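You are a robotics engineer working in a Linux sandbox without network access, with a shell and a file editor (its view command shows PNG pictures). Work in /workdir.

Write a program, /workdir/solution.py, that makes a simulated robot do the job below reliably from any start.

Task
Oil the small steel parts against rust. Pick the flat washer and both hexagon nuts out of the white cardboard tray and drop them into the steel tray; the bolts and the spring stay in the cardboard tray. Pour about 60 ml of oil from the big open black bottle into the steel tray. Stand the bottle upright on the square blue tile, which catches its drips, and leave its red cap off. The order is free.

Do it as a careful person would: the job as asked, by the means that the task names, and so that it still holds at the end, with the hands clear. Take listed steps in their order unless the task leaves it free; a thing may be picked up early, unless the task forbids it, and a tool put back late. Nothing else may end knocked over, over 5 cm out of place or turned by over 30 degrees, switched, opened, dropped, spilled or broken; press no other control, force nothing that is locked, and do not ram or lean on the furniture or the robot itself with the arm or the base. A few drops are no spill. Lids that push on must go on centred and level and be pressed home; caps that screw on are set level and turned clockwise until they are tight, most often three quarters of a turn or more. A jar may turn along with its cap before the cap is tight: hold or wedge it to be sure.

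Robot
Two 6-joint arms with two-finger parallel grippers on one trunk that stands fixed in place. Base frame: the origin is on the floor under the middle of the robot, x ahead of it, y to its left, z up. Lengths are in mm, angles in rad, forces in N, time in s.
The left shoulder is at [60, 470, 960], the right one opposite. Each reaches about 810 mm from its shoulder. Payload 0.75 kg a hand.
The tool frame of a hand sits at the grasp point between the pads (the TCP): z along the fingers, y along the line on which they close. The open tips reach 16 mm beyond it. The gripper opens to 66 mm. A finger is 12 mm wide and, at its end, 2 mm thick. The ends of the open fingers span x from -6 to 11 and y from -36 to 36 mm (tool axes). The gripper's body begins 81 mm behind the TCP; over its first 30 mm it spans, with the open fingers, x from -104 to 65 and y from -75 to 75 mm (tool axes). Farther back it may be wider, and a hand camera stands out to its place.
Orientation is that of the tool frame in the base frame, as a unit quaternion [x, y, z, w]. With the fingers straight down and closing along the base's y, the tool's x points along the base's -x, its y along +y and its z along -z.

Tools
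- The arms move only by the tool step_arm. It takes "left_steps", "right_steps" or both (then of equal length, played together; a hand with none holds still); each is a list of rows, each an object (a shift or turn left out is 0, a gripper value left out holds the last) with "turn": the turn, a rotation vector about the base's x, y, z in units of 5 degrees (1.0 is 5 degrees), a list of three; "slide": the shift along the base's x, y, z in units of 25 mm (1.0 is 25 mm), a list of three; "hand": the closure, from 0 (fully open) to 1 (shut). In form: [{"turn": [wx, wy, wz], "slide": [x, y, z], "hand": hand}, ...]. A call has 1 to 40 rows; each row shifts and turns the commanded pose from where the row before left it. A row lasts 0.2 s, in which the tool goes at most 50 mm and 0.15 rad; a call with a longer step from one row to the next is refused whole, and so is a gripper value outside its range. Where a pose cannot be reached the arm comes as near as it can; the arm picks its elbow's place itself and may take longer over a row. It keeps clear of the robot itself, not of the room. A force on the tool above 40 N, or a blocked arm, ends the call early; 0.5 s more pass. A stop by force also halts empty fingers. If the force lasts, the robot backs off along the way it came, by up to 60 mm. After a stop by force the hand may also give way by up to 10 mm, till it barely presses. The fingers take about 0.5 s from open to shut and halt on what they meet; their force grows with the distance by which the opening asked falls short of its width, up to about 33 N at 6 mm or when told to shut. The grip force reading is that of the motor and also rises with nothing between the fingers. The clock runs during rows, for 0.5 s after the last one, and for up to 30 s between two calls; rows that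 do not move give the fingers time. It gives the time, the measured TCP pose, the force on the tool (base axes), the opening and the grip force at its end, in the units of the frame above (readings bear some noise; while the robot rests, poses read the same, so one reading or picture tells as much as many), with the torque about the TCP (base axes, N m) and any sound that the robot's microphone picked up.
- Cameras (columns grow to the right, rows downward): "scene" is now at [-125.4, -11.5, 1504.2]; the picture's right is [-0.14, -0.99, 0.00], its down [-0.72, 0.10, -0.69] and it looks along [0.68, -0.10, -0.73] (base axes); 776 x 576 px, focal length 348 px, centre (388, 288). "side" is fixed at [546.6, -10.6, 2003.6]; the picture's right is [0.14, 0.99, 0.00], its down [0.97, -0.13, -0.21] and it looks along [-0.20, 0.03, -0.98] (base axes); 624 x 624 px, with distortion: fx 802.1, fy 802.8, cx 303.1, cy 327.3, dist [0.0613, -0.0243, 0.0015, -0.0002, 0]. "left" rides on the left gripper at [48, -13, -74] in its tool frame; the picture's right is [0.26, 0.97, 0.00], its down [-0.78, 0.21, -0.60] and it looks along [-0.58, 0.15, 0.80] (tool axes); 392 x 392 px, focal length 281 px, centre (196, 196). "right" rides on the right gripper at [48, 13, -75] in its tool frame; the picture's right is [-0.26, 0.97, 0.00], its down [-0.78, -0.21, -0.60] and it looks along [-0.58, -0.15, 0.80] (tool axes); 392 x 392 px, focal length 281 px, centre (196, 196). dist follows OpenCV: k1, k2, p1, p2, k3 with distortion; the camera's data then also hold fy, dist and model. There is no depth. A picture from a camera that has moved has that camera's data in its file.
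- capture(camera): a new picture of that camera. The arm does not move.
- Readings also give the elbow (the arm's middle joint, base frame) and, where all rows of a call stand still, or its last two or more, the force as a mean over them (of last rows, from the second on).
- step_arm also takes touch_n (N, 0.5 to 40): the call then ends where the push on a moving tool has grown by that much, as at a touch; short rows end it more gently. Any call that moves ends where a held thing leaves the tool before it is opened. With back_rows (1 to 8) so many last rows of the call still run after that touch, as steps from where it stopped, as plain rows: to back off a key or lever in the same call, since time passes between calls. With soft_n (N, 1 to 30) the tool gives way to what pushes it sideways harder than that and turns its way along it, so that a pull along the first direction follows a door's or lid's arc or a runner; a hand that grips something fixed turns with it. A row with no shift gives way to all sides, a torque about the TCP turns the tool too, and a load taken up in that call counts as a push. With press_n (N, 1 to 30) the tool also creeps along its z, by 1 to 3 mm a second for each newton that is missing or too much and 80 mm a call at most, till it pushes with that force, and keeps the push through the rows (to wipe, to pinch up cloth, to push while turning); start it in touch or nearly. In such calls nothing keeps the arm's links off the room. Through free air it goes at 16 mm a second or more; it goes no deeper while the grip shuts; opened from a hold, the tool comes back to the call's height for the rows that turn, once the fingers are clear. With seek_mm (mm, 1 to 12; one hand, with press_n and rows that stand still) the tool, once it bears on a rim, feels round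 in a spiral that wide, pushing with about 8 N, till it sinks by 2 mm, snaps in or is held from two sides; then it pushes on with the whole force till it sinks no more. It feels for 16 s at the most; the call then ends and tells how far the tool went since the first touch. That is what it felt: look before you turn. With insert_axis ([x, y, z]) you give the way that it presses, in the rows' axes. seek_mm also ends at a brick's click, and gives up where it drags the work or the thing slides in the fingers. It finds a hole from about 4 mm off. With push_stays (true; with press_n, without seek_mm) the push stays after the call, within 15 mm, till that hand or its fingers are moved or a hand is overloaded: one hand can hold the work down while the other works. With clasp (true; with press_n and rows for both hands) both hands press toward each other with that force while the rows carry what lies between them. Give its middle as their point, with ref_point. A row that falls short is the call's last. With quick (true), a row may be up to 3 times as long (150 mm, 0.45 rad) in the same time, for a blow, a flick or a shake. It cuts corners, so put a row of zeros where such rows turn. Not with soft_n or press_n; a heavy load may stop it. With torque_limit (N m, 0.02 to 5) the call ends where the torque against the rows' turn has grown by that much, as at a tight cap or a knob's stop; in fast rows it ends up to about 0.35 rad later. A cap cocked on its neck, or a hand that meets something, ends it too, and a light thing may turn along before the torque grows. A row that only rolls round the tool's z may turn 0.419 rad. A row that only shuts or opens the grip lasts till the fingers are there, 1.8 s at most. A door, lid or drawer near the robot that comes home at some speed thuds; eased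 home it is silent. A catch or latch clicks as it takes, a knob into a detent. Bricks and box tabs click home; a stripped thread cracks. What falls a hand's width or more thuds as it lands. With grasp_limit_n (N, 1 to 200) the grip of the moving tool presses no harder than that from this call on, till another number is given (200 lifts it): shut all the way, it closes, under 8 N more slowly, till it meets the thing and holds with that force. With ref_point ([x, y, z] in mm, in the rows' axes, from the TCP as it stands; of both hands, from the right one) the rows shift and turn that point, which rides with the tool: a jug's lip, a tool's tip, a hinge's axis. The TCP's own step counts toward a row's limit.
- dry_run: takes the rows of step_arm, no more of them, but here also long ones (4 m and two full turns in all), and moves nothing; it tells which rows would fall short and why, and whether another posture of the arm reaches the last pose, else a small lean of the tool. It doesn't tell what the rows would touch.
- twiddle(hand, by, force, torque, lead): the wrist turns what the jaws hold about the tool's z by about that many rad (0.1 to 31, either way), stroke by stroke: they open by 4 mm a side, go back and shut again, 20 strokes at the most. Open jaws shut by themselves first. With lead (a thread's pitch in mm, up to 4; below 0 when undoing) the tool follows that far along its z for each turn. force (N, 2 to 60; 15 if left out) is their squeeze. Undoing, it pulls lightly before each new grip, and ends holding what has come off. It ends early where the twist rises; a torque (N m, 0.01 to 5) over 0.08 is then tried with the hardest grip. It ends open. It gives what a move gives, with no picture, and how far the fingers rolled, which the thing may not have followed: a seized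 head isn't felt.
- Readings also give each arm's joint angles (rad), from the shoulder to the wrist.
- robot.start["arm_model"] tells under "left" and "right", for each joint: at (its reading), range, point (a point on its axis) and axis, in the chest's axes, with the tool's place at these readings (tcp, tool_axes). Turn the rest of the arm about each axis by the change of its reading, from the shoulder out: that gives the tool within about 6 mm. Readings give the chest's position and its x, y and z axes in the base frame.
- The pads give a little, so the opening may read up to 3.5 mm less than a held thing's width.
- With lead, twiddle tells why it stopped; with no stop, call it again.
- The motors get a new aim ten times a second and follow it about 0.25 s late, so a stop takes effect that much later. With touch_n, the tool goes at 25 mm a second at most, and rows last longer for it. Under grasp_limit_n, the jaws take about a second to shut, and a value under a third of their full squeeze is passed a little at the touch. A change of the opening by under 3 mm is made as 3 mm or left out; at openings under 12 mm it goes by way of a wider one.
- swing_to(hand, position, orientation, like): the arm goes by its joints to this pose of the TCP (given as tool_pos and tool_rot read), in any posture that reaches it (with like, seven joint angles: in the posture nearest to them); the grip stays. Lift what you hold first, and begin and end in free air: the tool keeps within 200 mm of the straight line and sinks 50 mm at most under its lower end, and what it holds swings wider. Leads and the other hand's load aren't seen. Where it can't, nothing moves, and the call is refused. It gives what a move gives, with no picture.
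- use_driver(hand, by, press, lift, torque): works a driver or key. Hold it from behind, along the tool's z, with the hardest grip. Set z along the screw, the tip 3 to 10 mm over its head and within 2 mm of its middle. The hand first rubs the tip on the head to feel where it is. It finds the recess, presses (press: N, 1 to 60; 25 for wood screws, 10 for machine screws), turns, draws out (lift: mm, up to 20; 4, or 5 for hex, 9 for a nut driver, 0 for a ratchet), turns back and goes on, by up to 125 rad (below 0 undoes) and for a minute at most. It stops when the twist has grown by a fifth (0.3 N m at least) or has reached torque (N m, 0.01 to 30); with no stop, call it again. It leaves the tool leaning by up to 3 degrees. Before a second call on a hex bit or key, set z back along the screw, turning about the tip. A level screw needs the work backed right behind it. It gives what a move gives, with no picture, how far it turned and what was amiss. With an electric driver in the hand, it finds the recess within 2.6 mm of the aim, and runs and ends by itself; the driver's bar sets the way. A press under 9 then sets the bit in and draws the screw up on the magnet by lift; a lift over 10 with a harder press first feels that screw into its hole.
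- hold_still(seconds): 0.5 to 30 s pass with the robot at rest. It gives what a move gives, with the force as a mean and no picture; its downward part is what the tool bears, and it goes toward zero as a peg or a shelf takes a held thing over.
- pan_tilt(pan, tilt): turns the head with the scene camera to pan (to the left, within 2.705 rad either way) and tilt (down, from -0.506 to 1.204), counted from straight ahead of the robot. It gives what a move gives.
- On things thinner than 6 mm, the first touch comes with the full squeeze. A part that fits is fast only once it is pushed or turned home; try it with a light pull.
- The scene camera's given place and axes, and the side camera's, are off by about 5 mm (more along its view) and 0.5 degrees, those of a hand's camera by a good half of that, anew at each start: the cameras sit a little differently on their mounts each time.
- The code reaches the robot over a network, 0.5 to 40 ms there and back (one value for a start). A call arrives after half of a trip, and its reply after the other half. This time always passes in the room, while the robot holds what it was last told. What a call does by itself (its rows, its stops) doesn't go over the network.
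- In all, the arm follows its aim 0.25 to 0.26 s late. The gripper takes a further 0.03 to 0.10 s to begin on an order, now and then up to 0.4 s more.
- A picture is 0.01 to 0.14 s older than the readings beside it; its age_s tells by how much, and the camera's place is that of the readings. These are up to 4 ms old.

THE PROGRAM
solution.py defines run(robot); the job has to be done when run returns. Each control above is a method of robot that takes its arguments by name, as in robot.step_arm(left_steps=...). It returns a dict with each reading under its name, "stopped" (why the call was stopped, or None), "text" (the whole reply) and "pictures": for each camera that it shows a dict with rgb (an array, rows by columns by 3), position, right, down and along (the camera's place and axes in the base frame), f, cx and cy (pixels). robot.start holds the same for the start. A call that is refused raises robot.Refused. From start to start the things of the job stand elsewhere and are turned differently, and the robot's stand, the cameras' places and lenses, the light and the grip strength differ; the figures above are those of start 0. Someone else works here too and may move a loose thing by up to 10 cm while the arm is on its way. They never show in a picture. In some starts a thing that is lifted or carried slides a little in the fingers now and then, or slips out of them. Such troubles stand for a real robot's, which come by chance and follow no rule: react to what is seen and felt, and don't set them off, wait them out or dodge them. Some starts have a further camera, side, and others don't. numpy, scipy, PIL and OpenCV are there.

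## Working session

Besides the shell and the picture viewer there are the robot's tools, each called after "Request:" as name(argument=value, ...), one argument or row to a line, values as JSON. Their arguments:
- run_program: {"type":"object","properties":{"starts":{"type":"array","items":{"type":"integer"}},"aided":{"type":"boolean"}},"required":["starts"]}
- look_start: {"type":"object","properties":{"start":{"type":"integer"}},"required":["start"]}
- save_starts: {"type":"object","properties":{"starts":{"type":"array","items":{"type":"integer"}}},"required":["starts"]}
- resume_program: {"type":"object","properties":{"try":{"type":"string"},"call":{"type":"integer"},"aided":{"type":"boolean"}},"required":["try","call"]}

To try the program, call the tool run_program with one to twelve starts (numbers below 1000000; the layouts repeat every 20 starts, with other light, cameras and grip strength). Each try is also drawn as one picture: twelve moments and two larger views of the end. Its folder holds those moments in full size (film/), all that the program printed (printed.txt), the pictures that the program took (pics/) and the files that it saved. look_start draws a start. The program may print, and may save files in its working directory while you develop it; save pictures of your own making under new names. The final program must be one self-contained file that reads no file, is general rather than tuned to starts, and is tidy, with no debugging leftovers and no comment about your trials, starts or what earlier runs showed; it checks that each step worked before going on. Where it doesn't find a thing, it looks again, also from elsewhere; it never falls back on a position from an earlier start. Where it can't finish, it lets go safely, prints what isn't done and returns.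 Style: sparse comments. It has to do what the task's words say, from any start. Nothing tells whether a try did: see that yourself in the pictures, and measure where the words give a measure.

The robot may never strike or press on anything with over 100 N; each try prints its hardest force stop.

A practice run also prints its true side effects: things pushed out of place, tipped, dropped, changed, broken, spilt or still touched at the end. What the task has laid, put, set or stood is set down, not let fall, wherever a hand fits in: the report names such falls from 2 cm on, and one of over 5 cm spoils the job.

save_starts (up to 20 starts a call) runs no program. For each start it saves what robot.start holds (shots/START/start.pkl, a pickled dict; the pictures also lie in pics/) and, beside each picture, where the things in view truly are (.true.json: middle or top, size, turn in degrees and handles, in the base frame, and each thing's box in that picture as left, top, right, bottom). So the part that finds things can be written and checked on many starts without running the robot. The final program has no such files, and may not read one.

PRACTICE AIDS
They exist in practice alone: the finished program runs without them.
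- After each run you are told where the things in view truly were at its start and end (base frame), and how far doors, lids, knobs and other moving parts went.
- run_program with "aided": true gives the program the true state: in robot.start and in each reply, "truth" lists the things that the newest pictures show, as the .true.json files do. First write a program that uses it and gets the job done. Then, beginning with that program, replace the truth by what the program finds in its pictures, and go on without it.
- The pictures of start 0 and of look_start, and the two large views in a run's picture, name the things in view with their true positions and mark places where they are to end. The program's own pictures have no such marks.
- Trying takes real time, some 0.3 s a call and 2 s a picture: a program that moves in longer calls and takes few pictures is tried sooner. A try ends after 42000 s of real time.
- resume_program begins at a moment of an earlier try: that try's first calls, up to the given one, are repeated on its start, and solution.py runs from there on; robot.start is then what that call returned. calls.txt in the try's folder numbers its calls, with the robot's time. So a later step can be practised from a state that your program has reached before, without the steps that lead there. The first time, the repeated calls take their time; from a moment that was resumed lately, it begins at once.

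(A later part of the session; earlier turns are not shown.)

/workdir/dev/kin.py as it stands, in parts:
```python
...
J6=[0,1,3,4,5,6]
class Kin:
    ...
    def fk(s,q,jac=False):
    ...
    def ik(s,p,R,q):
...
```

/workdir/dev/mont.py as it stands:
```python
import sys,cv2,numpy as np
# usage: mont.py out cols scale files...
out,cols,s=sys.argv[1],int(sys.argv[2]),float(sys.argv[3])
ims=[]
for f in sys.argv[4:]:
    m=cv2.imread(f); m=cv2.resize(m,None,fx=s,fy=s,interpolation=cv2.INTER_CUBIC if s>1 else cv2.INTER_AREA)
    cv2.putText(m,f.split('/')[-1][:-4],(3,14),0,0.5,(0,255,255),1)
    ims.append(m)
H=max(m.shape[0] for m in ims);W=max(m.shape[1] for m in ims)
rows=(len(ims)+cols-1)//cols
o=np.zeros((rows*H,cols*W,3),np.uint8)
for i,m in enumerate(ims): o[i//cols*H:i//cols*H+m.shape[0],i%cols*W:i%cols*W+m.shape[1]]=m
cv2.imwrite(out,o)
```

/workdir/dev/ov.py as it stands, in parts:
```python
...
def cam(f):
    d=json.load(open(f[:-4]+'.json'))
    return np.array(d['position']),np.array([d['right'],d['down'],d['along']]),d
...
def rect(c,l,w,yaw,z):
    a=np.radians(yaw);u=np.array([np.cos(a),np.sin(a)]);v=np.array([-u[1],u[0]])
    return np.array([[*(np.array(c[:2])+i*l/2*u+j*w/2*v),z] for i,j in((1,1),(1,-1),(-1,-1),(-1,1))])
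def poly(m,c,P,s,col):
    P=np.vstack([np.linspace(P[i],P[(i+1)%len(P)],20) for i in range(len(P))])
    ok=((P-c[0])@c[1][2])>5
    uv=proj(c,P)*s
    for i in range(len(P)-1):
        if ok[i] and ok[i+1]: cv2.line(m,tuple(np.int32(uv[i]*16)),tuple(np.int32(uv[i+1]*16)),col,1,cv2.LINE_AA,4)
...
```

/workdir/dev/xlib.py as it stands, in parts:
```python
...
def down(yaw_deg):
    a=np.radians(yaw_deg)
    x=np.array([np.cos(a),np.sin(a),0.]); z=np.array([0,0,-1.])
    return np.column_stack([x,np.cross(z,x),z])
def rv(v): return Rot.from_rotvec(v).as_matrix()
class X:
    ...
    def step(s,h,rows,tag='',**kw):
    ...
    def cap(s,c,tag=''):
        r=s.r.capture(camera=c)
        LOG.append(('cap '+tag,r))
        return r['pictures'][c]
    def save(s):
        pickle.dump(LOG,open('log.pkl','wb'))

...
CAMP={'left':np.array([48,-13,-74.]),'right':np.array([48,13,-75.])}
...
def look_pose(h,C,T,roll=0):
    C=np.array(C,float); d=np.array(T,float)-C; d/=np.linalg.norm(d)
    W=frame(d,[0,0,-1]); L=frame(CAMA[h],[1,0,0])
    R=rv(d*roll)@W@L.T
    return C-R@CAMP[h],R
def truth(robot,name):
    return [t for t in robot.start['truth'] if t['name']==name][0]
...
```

Request:
run_program(
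  starts=[2],
  aided=true,
)

```text
start 2: the program crashed; ended at 31 s after 28 calls; force stops 0; side effects: oil bottle is still touched; picture: runs/004_start2/film.png
truly, at the start (base frame, mm): M10 washer middle [320.0, 129.0, 915.0], turned -83.0 degrees; steel parts tray middle [490.0, 80.0, 973.0], turned 180.0 degrees; M10 nut middle [297.0, 51.0, 918.0], turned -85.0 degrees; M10 nut middle [313.0, 159.0, 918.0], turned -86.0 degrees; motor oil bottle middle [479.0, -160.0, 1021.0], turned -139.0 degrees; wall tile middle [306.0, -177.0, 914.0], turned -177.0 degrees; front catch of the bit case middle [367.0, 338.0, 1166.0], turned to -0.0 degrees (shut 0.0, open 80.0); bit case middle [450.0, 374.0, 1052.0], turned -90.0 degrees; oil filter middle [350.0, 590.0, 945.0], turned -180.0 degrees; bit case lid middle [450.0, 309.0, 1033.0], turned to -0.0 degrees (shut 0.0, open 88.0); rear catch of the bit case middle [533.0, 338.0, 1166.0], turned to -0.0 degrees (shut 0.0, open 80.0); planter trough middle [548.0, -470.0, 985.0], turned -90.0 degrees; threadlock bottle middle [350.0, 700.0, 945.0], turned -180.0 degrees; lid middle [400.0, 260.0, 921.0], turned -180.0 degrees; brake pad middle [470.0, 647.0, 915.0], turned -180.0 degrees; M8 x 40 bolt middle [287.0, 143.0, 921.0], turned -80.0 degrees
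truly, at the end (base frame, mm): M10 washer middle [320.0, 129.0, 915.0], turned -83.0 degrees; steel parts tray middle [490.0, 80.0, 973.0], turned 180.0 degrees; M10 nut middle [297.0, 51.0, 918.0], turned -85.0 degrees; M10 nut middle [313.0, 159.0, 918.0], turned -86.0 degrees; motor oil bottle middle [552.0, -99.0, 1025.0], turned -137.0 degrees; wall tile middle [306.0, -177.0, 914.0], turned -177.0 degrees; front catch of the bit case middle [367.0, 338.0, 1166.0], turned to -0.0 degrees (shut 0.0, open 80.0); M8 x 30 bolt middle [453.0, 129.0, 962.0], turned 177.0 degrees; 42 mm ball bearing middle [497.0, 113.0, 961.0], turned 177.0 degrees; bit case lid middle [450.0, 309.0, 1033.0], turned to -0.0 degrees (shut 0.0, open 88.0); M8 x 40 bolt middle [287.0, 143.0, 921.0], turned -80.0 degrees; 30 mm spring middle [319.0, 93.0, 921.0], turned -88.0 degrees; cardboard parts tray middle [330.0, 80.0, 930.0], turned -84.0 degrees; M8 x 40 bolt middle [295.0, 89.0, 921.0], turned -80.0 degrees; orange rag middle [670.0, 2.0, 942.0], turned -70.0 degrees; lid middle [400.0, 260.0, 921.0], turned -180.0 degrees
truly, parts that move: front catch of the bit case turns from 0 (shut) to 80 (open) degrees: -0 at the start, -0 to -0 on the way, -0 at the end; bit case lid turns from 0 (shut) to 88 (open) degrees: -0 at the start, -0 to -0 on the way, -0 at the end; rear catch of the bit case turns from 0 (shut) to 80 (open) degrees: -0 at the start, -0 to -0 on the way, -0 at the end; far bench drawer slides from 0 (shut) to 416 (open) mm: 0 at the start, 0 to 0 on the way, 0 at the end
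0, 915.0], 'size': [28.0, 28.0, 2.0], 'yaw': -83.0, 'tilt': 0, 'foot_top_z': [914.0, 916.0]}, {'name': 'steel parts tray', 'centre': [490.0, 80.0, 973.0], 'size': [270.0, 170.0, 45.0], 'yaw': 180.0, 'tilt': 0, 'foot_top_z': [950.0, 996.0]}, {'name': 'M10 nut', 'centre': [297.0, 51.0, 918.0], 'size': [19.0, 16.0, 8.0], 'yaw': -85.0, 'tilt': 0, 'foot_top_z': [914.0, 922.0]}, {'name': 'M10 nut', 'centre': [313.0, 159.0, 918.0], 'size': [19.0, 16.0, 8.0], 'yaw': -86.0, 'tilt': 0, 'foot_top_z': [914.0, 922.0]}, {'name': 'motor oil bottle', 'centre': [544.0, -107.0, 1021.0], 'size': [117.0, 58.0, 223.0], 'yaw': -137.0, 'tilt': 0, 'foot_top_z': [910.0, 1133.0]}, {'name': 'wall tile', 'centre': [306.0, -177.0, 914.0], 'size': [150.0, 150.0, 8.0], 'yaw': -177.0, 'tilt': 0, 'foot_top_z': [910.0, 918.0]}]
lift     t=23.6 r p=[ 484.2 -154.7 1126.3] -cmd=[  3.3   1.2 -23.1] [-1.2  1.9 -0.2] F=[  0.4  -1.3 -11.1] w=0.0 g=26.3 
[{'name': 'motor oil bottle', 'centre': [544.0, -107.0, 1021.0], 'size': [117.0, 58.0, 223.0], 'yaw': -137.0, 'tilt': 0, 'foot_top_z': [910.0, 1133.0]}]
th0      t=26.3 r p=[ 571.2  -37.  1129.8] -cmd=[ 1.3 -3.6 -7.2] [ 1.9  2.2 -0.1] F=[-12.5 -17.1  -2.6] w=0.0 g=25.4 
th20     t=27.1 r p=[ 571.6  -36.6 1129.9] -cmd=[ 2.2 -3.7 28. ] [17.1 15.3 -0.2] F=[-13.3 -19.   -3.1] w=0.0 g=25.8 
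th40     t=27.8 r p=[ 571.6  -36.6 1129.9] -cmd=[ 7.1 -9.3 50.4] [32.2 28.4 -0.2] F=[-11.  -15.7  -1.7] w=0.0 g=25.6 
th50     t=28.5 r p=[ 571.6  -36.6 1129.9] -cmd=[ 12.  -15.   57.7] [39.7 34.9 -0.3] F=[ -9.6 -14.1  -0.8] w=0.0 g=25.7 
settle   t=29.4 r p=[ 571.   -35.1 1127. ] -cmd=[ 23.4 -28.6 112.6] [78.3 69.5 -0.5] F=[-12.4 -12.1   1.4] w=0.0 g=25.9 
settle   t=30.4 r p=[ 571.1  -35.  1127. ] -cmd=[ 34.9 -42.  167.4] [116.9 103.8  -0.2] F=[ -7.7 -10.7   1.8] w=0.0 g=26.0 
th54     t=31.3 r p=[ 570.6  -34.2 1127.7] -cmd=[ 37.  -44.1 170.5] [120.6 106.8   0. ] F=[-3.4 -9.7  3.4] w=0.0 g=25.7 
Traceback (most recent call last):
  File "solution.py", line 98, in run
    x.cap('left',th); print([(t['centre'],t['tilt'],t['yaw']) for t in LOG[-1][1]['truth'] if 'oil b' in t['name']])
    ~~~~~^^^^^^^^^^^
  File "solution.py", line 43, in cap
    LOG.append(('cap '+tag,r))
                ~~~~~~^~~~
TypeError: can only concatenate str (not "int") to str
```

```bash
cd /workdir/runs/004_start2; head -14 printed.txt | cut -c1-200; cd pics;  python3 /workdir/dev/mont.py /workdir/v/m.png 3 1.2 $(ls 0[0-9]*_right.png | tail -4) $(ls *_left.png | tail -1)
```

```text
mid      t=2.0 l p=[ 199.8  300.9 1199.7] -cmd=[-0.2  0.9 -0.3] [-0.2 -0.2  0.2] F=[ -4.6   6.  -13.2] w=66.0 g=0.0 
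look     t=4.1 l p=[ 348.9  152.2 1129. ] -cmd=[-3.   1.3 -3. ] [ 0.9  0.1 -0.4] F=[-9.5  8.8 -9. ] w=66.0 g=0.0 
pre      t=8.0 r p=[ 379.7 -245.2 1136.9] -cmd=[-1.2  0.1  1.9] [-0.4 -0.4 -0. ] F=[0.9 0.  7.4] w=66.0 g=0.1 
pre      t=9.6 r p=[ 396.5 -232.8 1018.3] -cmd=[ 0.5 -0.6  3.3] [ 0.1 -0.3  0.1] F=[4.7 0.1 8.6] w=66.0 g=0.1 
settle   t=10.5 r p=[ 396.5 -231.8 1014. ] -cmd=[ 1.  -0.3  2.3] [ 0.4 -0.5 -0. ] F=[ 3.2 -0.9  4.5] w=66.0 g=0.0 
settle   t=11.2 r p=[ 396.  -231.7 1012.5] -cmd=[ 1.1  0.2 -0.2] [ 0.3 -0.4 -0.1] F=[ 6.9  2.5 -1.1] w=66.0 g=0.1 
in       t=12.6 r p=[ 417.1 -211.8 1010.6] -cmd=[-4.3 -2.9 -2.1] [ 0.2 -0.1 -0.1] F=[-11.4  -9.9   2.5] w=66.0 g=0.2 
settle   t=13.3 r p=[ 422.5 -208.3 1014.2] -cmd=[-4.2 -2.  -2.9] [-0.1  0.4 -0.2] F=[-12.6  -7.3   1.7] w=66.0 g=0.1 
settle   t=14.0 r p=[ 422.9 -208.5 1014.5] -cmd=[-3.7 -1.3 -3.4] [-0.5  0.3  0.2] F=[-10.5  -4.5   5.3] w=66.0 g=0.1 
in       t=16.6 r p=[ 480.4 -162.  1014.7] -cmd=[-2.8 -4.  -3.2] [-0.5 -0.2  0.2] F=[-12.5  -8.9   2.2] w=66.0 g=0.0 
settle   t=17.3 r p=[ 479.9 -160.1 1013.8] -cmd=[-1.9 -4.1 -4.4] [-0.4  0.1  0.1] F=[-10.1  -9.5   1.6] w=66.0 g=0.0 
settle   t=18.0 r p=[ 479.2 -158.7 1013.5] -cmd=[-1.7 -2.8 -5.9] [-0.3  0.5 -0.2] F=[-7.5 -7.   0.2] w=66.0 g=0.1 
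shut     t=19.8 r p=[ 479.  -158.4 1013.6] -cmd=[-1.9 -2.5 -5.8] [-0.2  0.5 -0.2] F=[-8.4 -5.7  0.3] w=0.0 g=25.7 
[{'name': 'M10 washer', 'centre': [320.0, 129.0, 915.0], 'size': [28.0, 28.0, 2.0], 'yaw': -83.0, 'tilt': 0, 'foot_top_z': [914.0, 916.0]}, {'name': 'steel parts tray', 'centre': [490.0, 80.0, 973.0],
```

View /workdir/v/m.png

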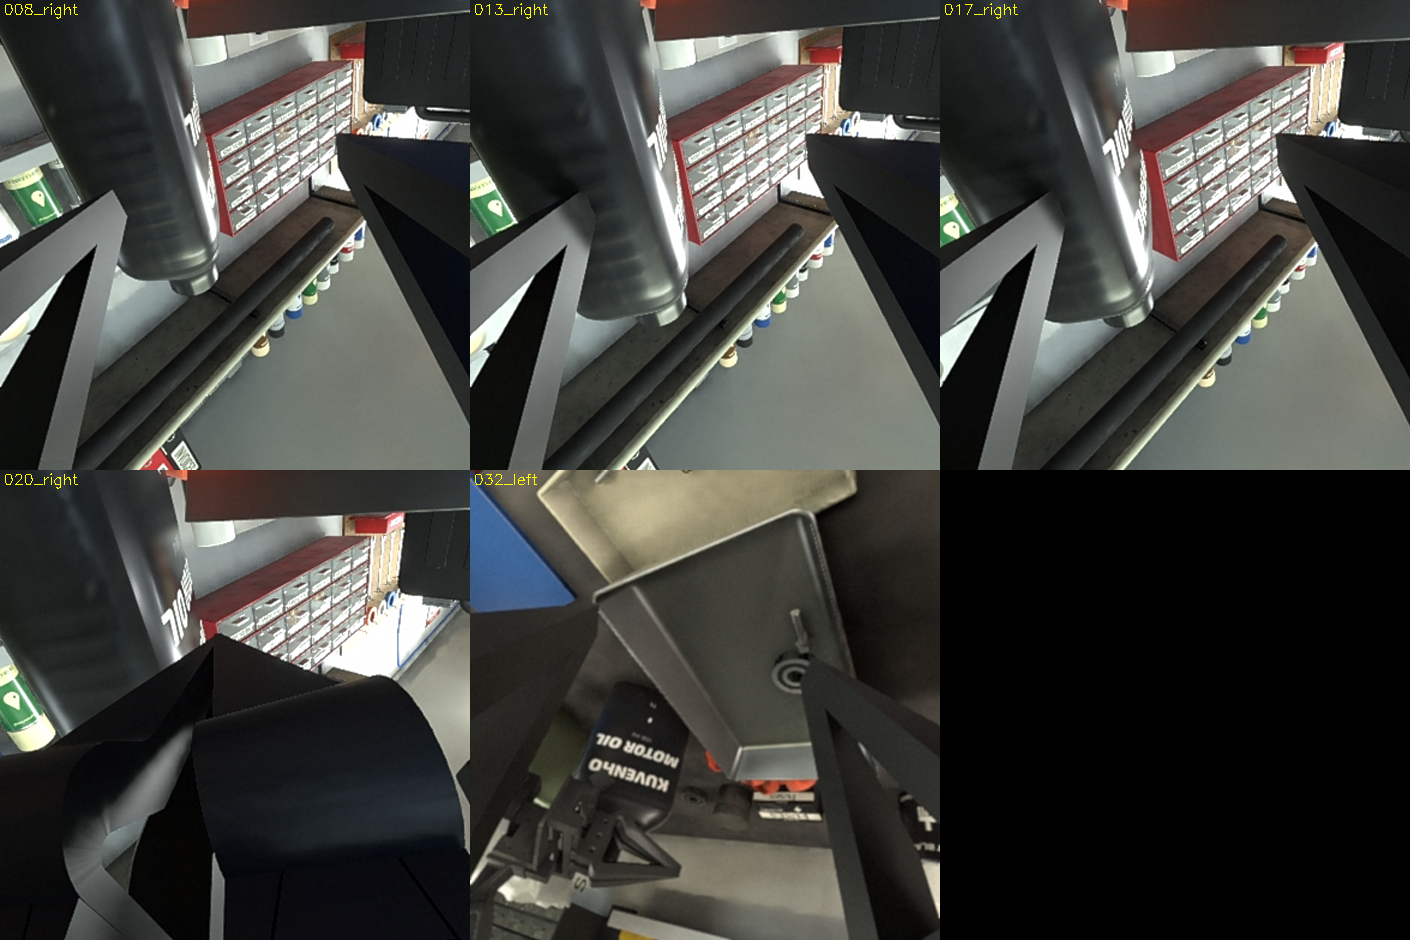

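View /workdir/runs/004_start2/film.png

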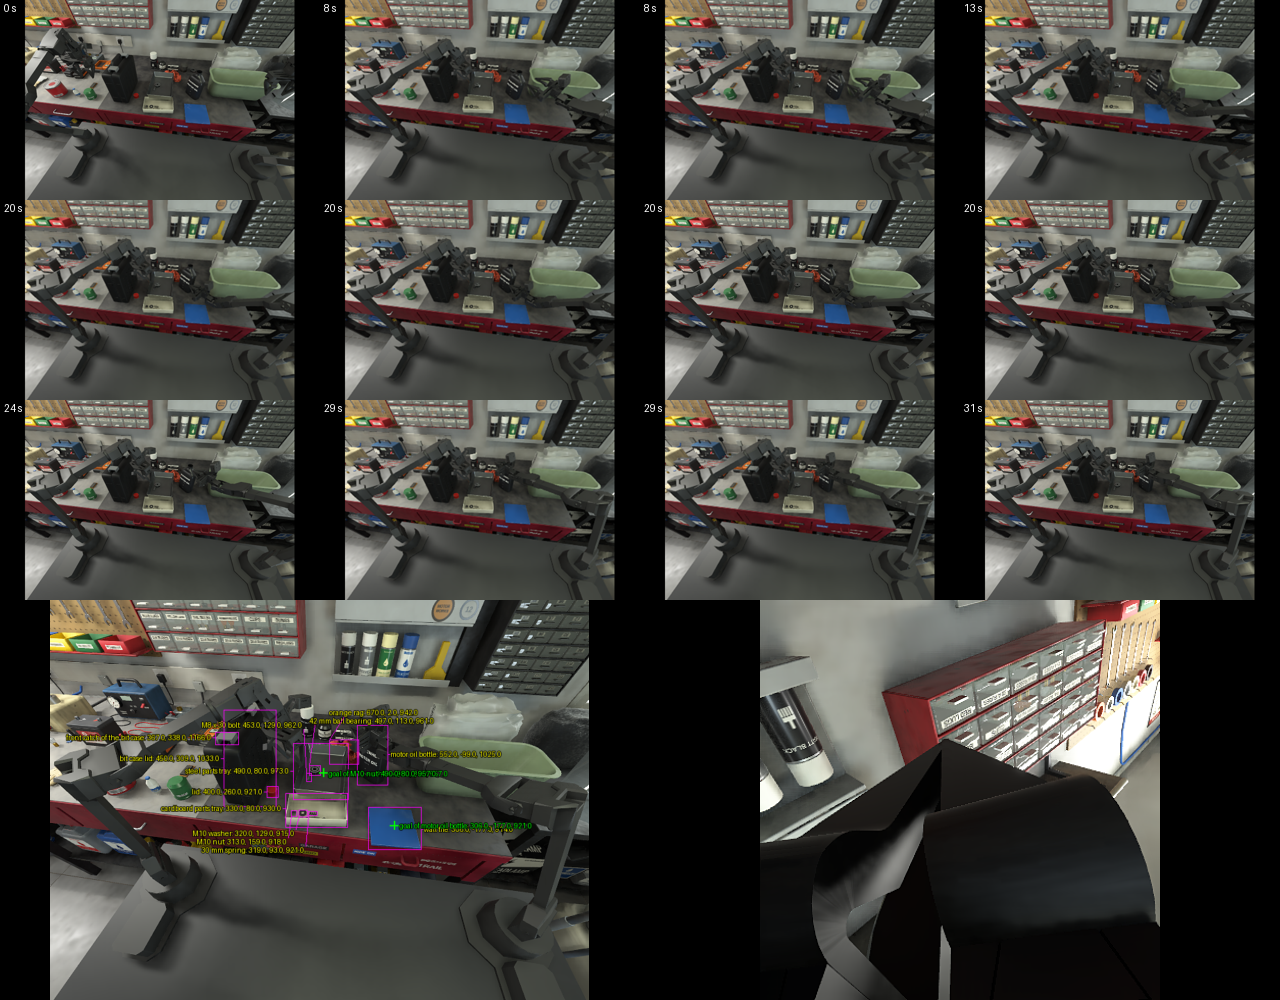

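```bash
cd /workdir; cat runs/004_start2/calls.txt | sed -n 18,30p; cat > dev/a2.py <<'E'
import sys; sys.path.insert(0,'dev')
from ov import *
ims=[]
for f in ['runs/004_start2/pics/008_right.png','runs/003_start2/pics/054_right.png']:
    c=cam(f);s=2
    m=cv2.resize(cv2.imread(f),None,fx=s,fy=s,interpolation=cv2.INTER_CUBIC)
    poly(m,c,rect([330,80],200,110,-84,950),s,(0,0,255))
    poly(m,c,rect([490,80],270,170,0,996),s,(0,255,0))
    for z in (910,990,1070): poly(m,c,rect([479,-160],117,58,-139,z),s,(0,255,255))
    poly(m,c,rect([479,-160],36,36,-139,1133),s,(0,255,255))
    ims.append(m)
cv2.imwrite('v/m.png',np.hstack(ims))
E
python3 dev/a2.py
```

```text
18 19.8 s capture
19 23.6 s step_arm
20 23.6 s capture
21 26.3 s step_arm
22 27.1 s step_arm
23 27.8 s step_arm
24 28.5 s step_arm
25 29.4 s step_arm
26 30.4 s step_arm
27 31.3 s step_arm
28 31.3 s capture
```

View /workdir/v/m.png

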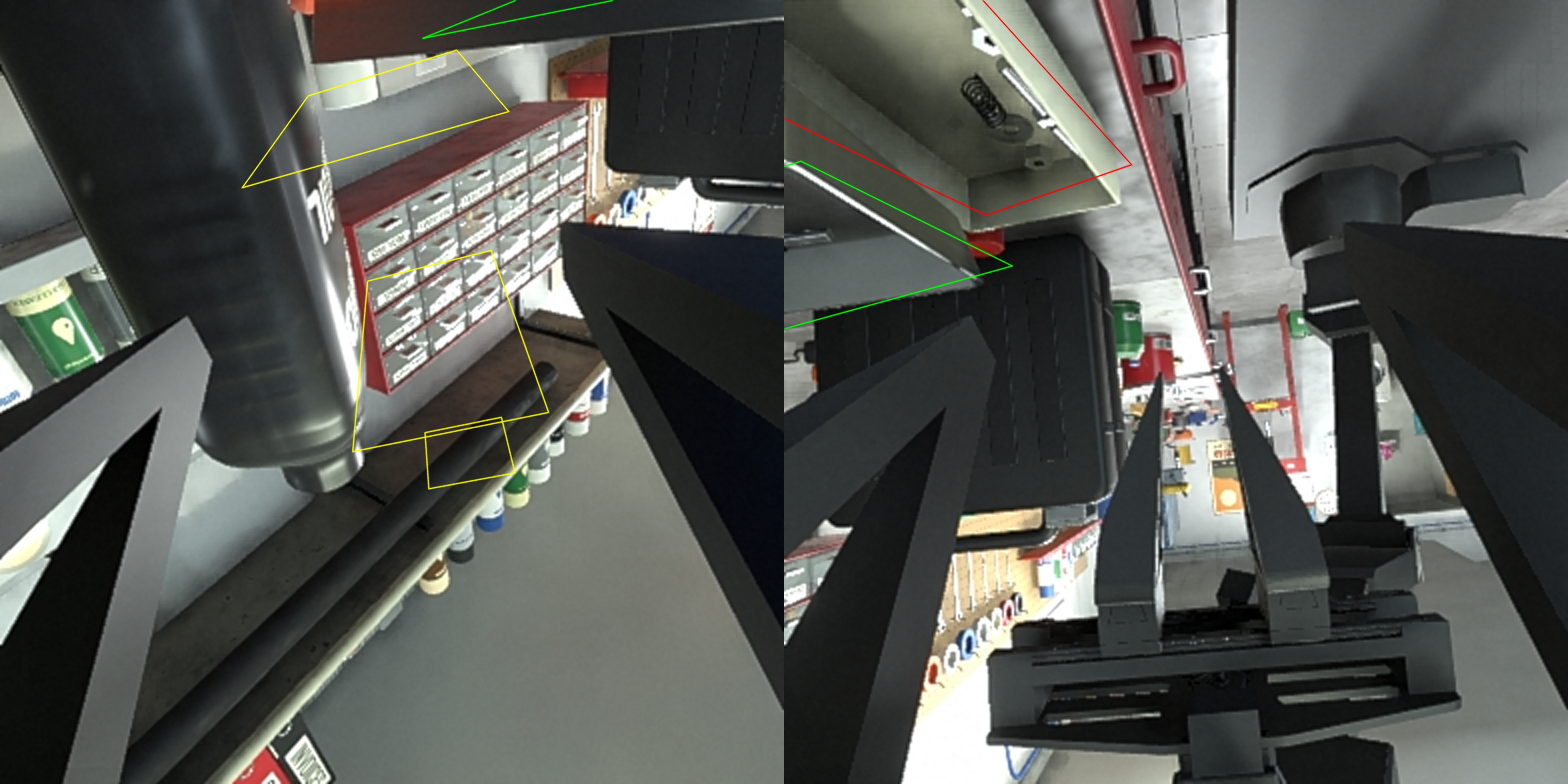

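```bash
cd /workdir; ls runs/004_start2/pics/*.png; cat runs/004_start2/pics/008_right.json;echo; cat > dev/a2.py <<'E'
import sys,glob; sys.path.insert(0,'dev')
from ov import *
ims=[]
fs=sorted(glob.glob('runs/004_start2/pics/*scene.png'))
for f,p in zip(fs[1:],[[479,-158.4,1013.6],[484.2,-154.7,1126.3]]):
    c=cam(f);s=4
    m=cv2.resize(cv2.imread(f),None,fx=s,fy=s,interpolation=cv2.INTER_CUBIC)
    m=np.uint8(255*(m/255.)**0.6)
    poly(m,c,rect([330,80],200,110,-84,950),s,(0,0,255))
    poly(m,c,rect([490,80],270,170,0,996),s,(0,255,0))
    poly(m,c,rect([306,-177],150,150,-177,918),s,(0,255,0))
    for z in (910,1070): poly(m,c,rect([544,-107],117,58,-137,z),s,(0,255,255))
    u=np.array([np.cos(np.radians(41)),np.sin(np.radians(41)),0])
    poly(m,c,np.array([p+16*u,p-200*u]),s,(255,0,255))
    ims.append(m[150*s:400*s,420*s:670*s])
cv2.imwrite('v/m.png',np.hstack(ims))
E
python3 dev/a2.py
```

```text
runs/004_start2/pics/000_left.png
runs/004_start2/pics/000_right.png
runs/004_start2/pics/000_scene.png
runs/004_start2/pics/000_side.png
runs/004_start2/pics/008_right.png
runs/004_start2/pics/013_right.png
runs/004_start2/pics/017_right.png
runs/004_start2/pics/020_right.png
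runs/004_start2/pics/021_scene.png
runs/004_start2/pics/023_scene.png
runs/004_start2/pics/032_left.png
{"position": [332.7, -270.8, 962.9], "right": [-0.6318, 0.7304, 0.2594], "down": [-0.3128, -0.5465, 0.7769], "along": [0.7092, 0.4097, 0.5737], "f": 281.3, "cx": 196.0, "cy": 196.0, "age_s": 0.028}
```

View /workdir/v/m.png

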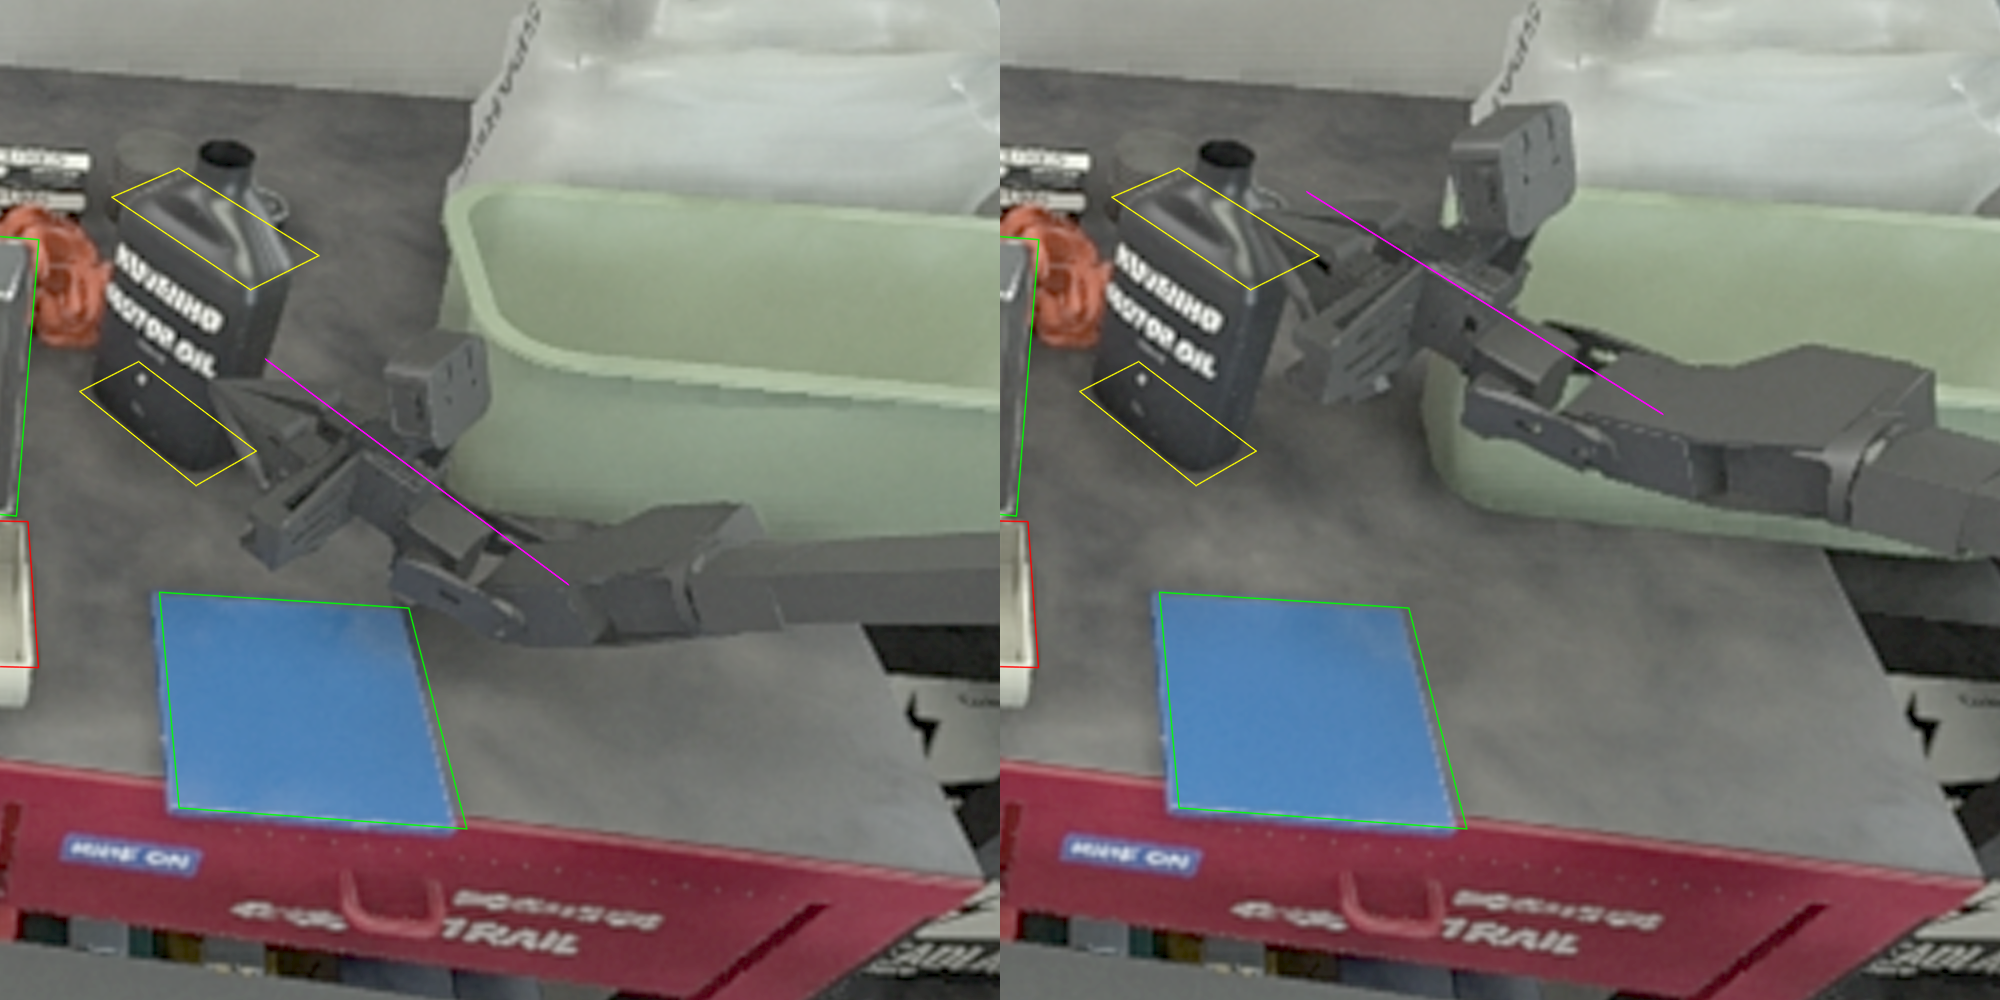

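```bash
cd /workdir; cat >> dev/xlib.py <<'E'
def jrows(K,q0,q1,v=35,w=0.12,hand=None):
    n=1
    while True:
        P=[K.fk(q0+(q1-q0)*t) for t in np.linspace(0,1,n+1)]
        d=[(b[0]-a[0],Rot.from_matrix(b[1]@a[1].T).as_rotvec()) for a,b in zip(P,P[1:])]
        m=max(max(np.linalg.norm(a)/v,np.linalg.norm(b)/w) for a,b in d)
        m=max(m,np.abs(q1-q0).max()/n/0.15)
        if m<=1: break
        n=max(n+1,int(n*m))
    rows=[{'slide':list(a/25),'turn':list(np.degrees(b)/5)} for a,b in d]
    if hand is not None: rows[0]['hand']=hand
    return rows
E
cat > dev/e4.py <<'E'
def run(robot):
    x=X(robot); rng=np.random.default_rng(1)
    try:
        tile=np.array(truth(robot,'wall tile')['centre']); tr=np.array(truth(robot,'steel parts tray')['centre'])
        card=tr+[-160,0,-40]
        for h in('right','left'):
            K=Kin(robot.start,h); q=K.at.copy(); home=q.copy()
            if h=='left':
                q1,_=K.ik(np.array([190,290,1200.]),down(135),q); x.step(h,jrows(K,q,q1),'mid'); q=q1
            n=0
            while n<22:
                if h=='right':
                    T=tile*0.7+card*0.3+rng.normal(0,20,3)*[1,1,0]; C=rng.uniform([120,-380,1130],[380,-20,1300])
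                else:
                    T=card+[0,-30,0]+rng.normal(0,20,3)*[1,1,0]; C=rng.uniform([120,-50,1130],[330,280,1300])
                p,R=look_pose(h,C,T,rng.uniform(-2,2))
                Tn=C+(T-C); R=rv(R[:,1]*-0.2)@R; p=C-R@CAMP[h]
                q1,e=K.ik(p,R,q)
                if e>0.1 or q1[4]<0.35 or abs(q1[3])>1.2 or abs(q1[5])>2.3 or q1[2]<0.3: continue
                ok=True
                for t in np.linspace(0,1,15):
                    pp,RR=K.fk(q+(q1-q)*t)
                    pts=pp+np.array([[a,b,c] for a in(-104,65) for b in(-75,75) for c in(-81,-140)]+[[0,36,16],[0,-36,16]])@RR.T
                    if pts[:,2].min()<1040: ok=False
                    if ((pts[:,0]>tr[0]-200)&(pts[:,1]>tr[1]+190)&(pts[:,2]<1240)).any(): ok=False
                    if ((pts[:,0]>450)&(pts[:,2]<1170)).any(): ok=False
                    if pts[:,0].min()<30: ok=False
                if not ok: continue
                x.step(h,jrows(K,q,q1)+[{}]*2,f'p{n}'); q=q1; n+=1
                print(np.round(q1-np.array(x.last[h+'_joint angles'])[J6],3)*1000,q1)
                x.cap(h)
            if h=='right': x.step(h,jrows(K,q,home),'home')
    finally:
        x.save()
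E
cat dev/kin.py dev/xlib.py dev/e4.py > solution.py
```

```text
(no output)
```

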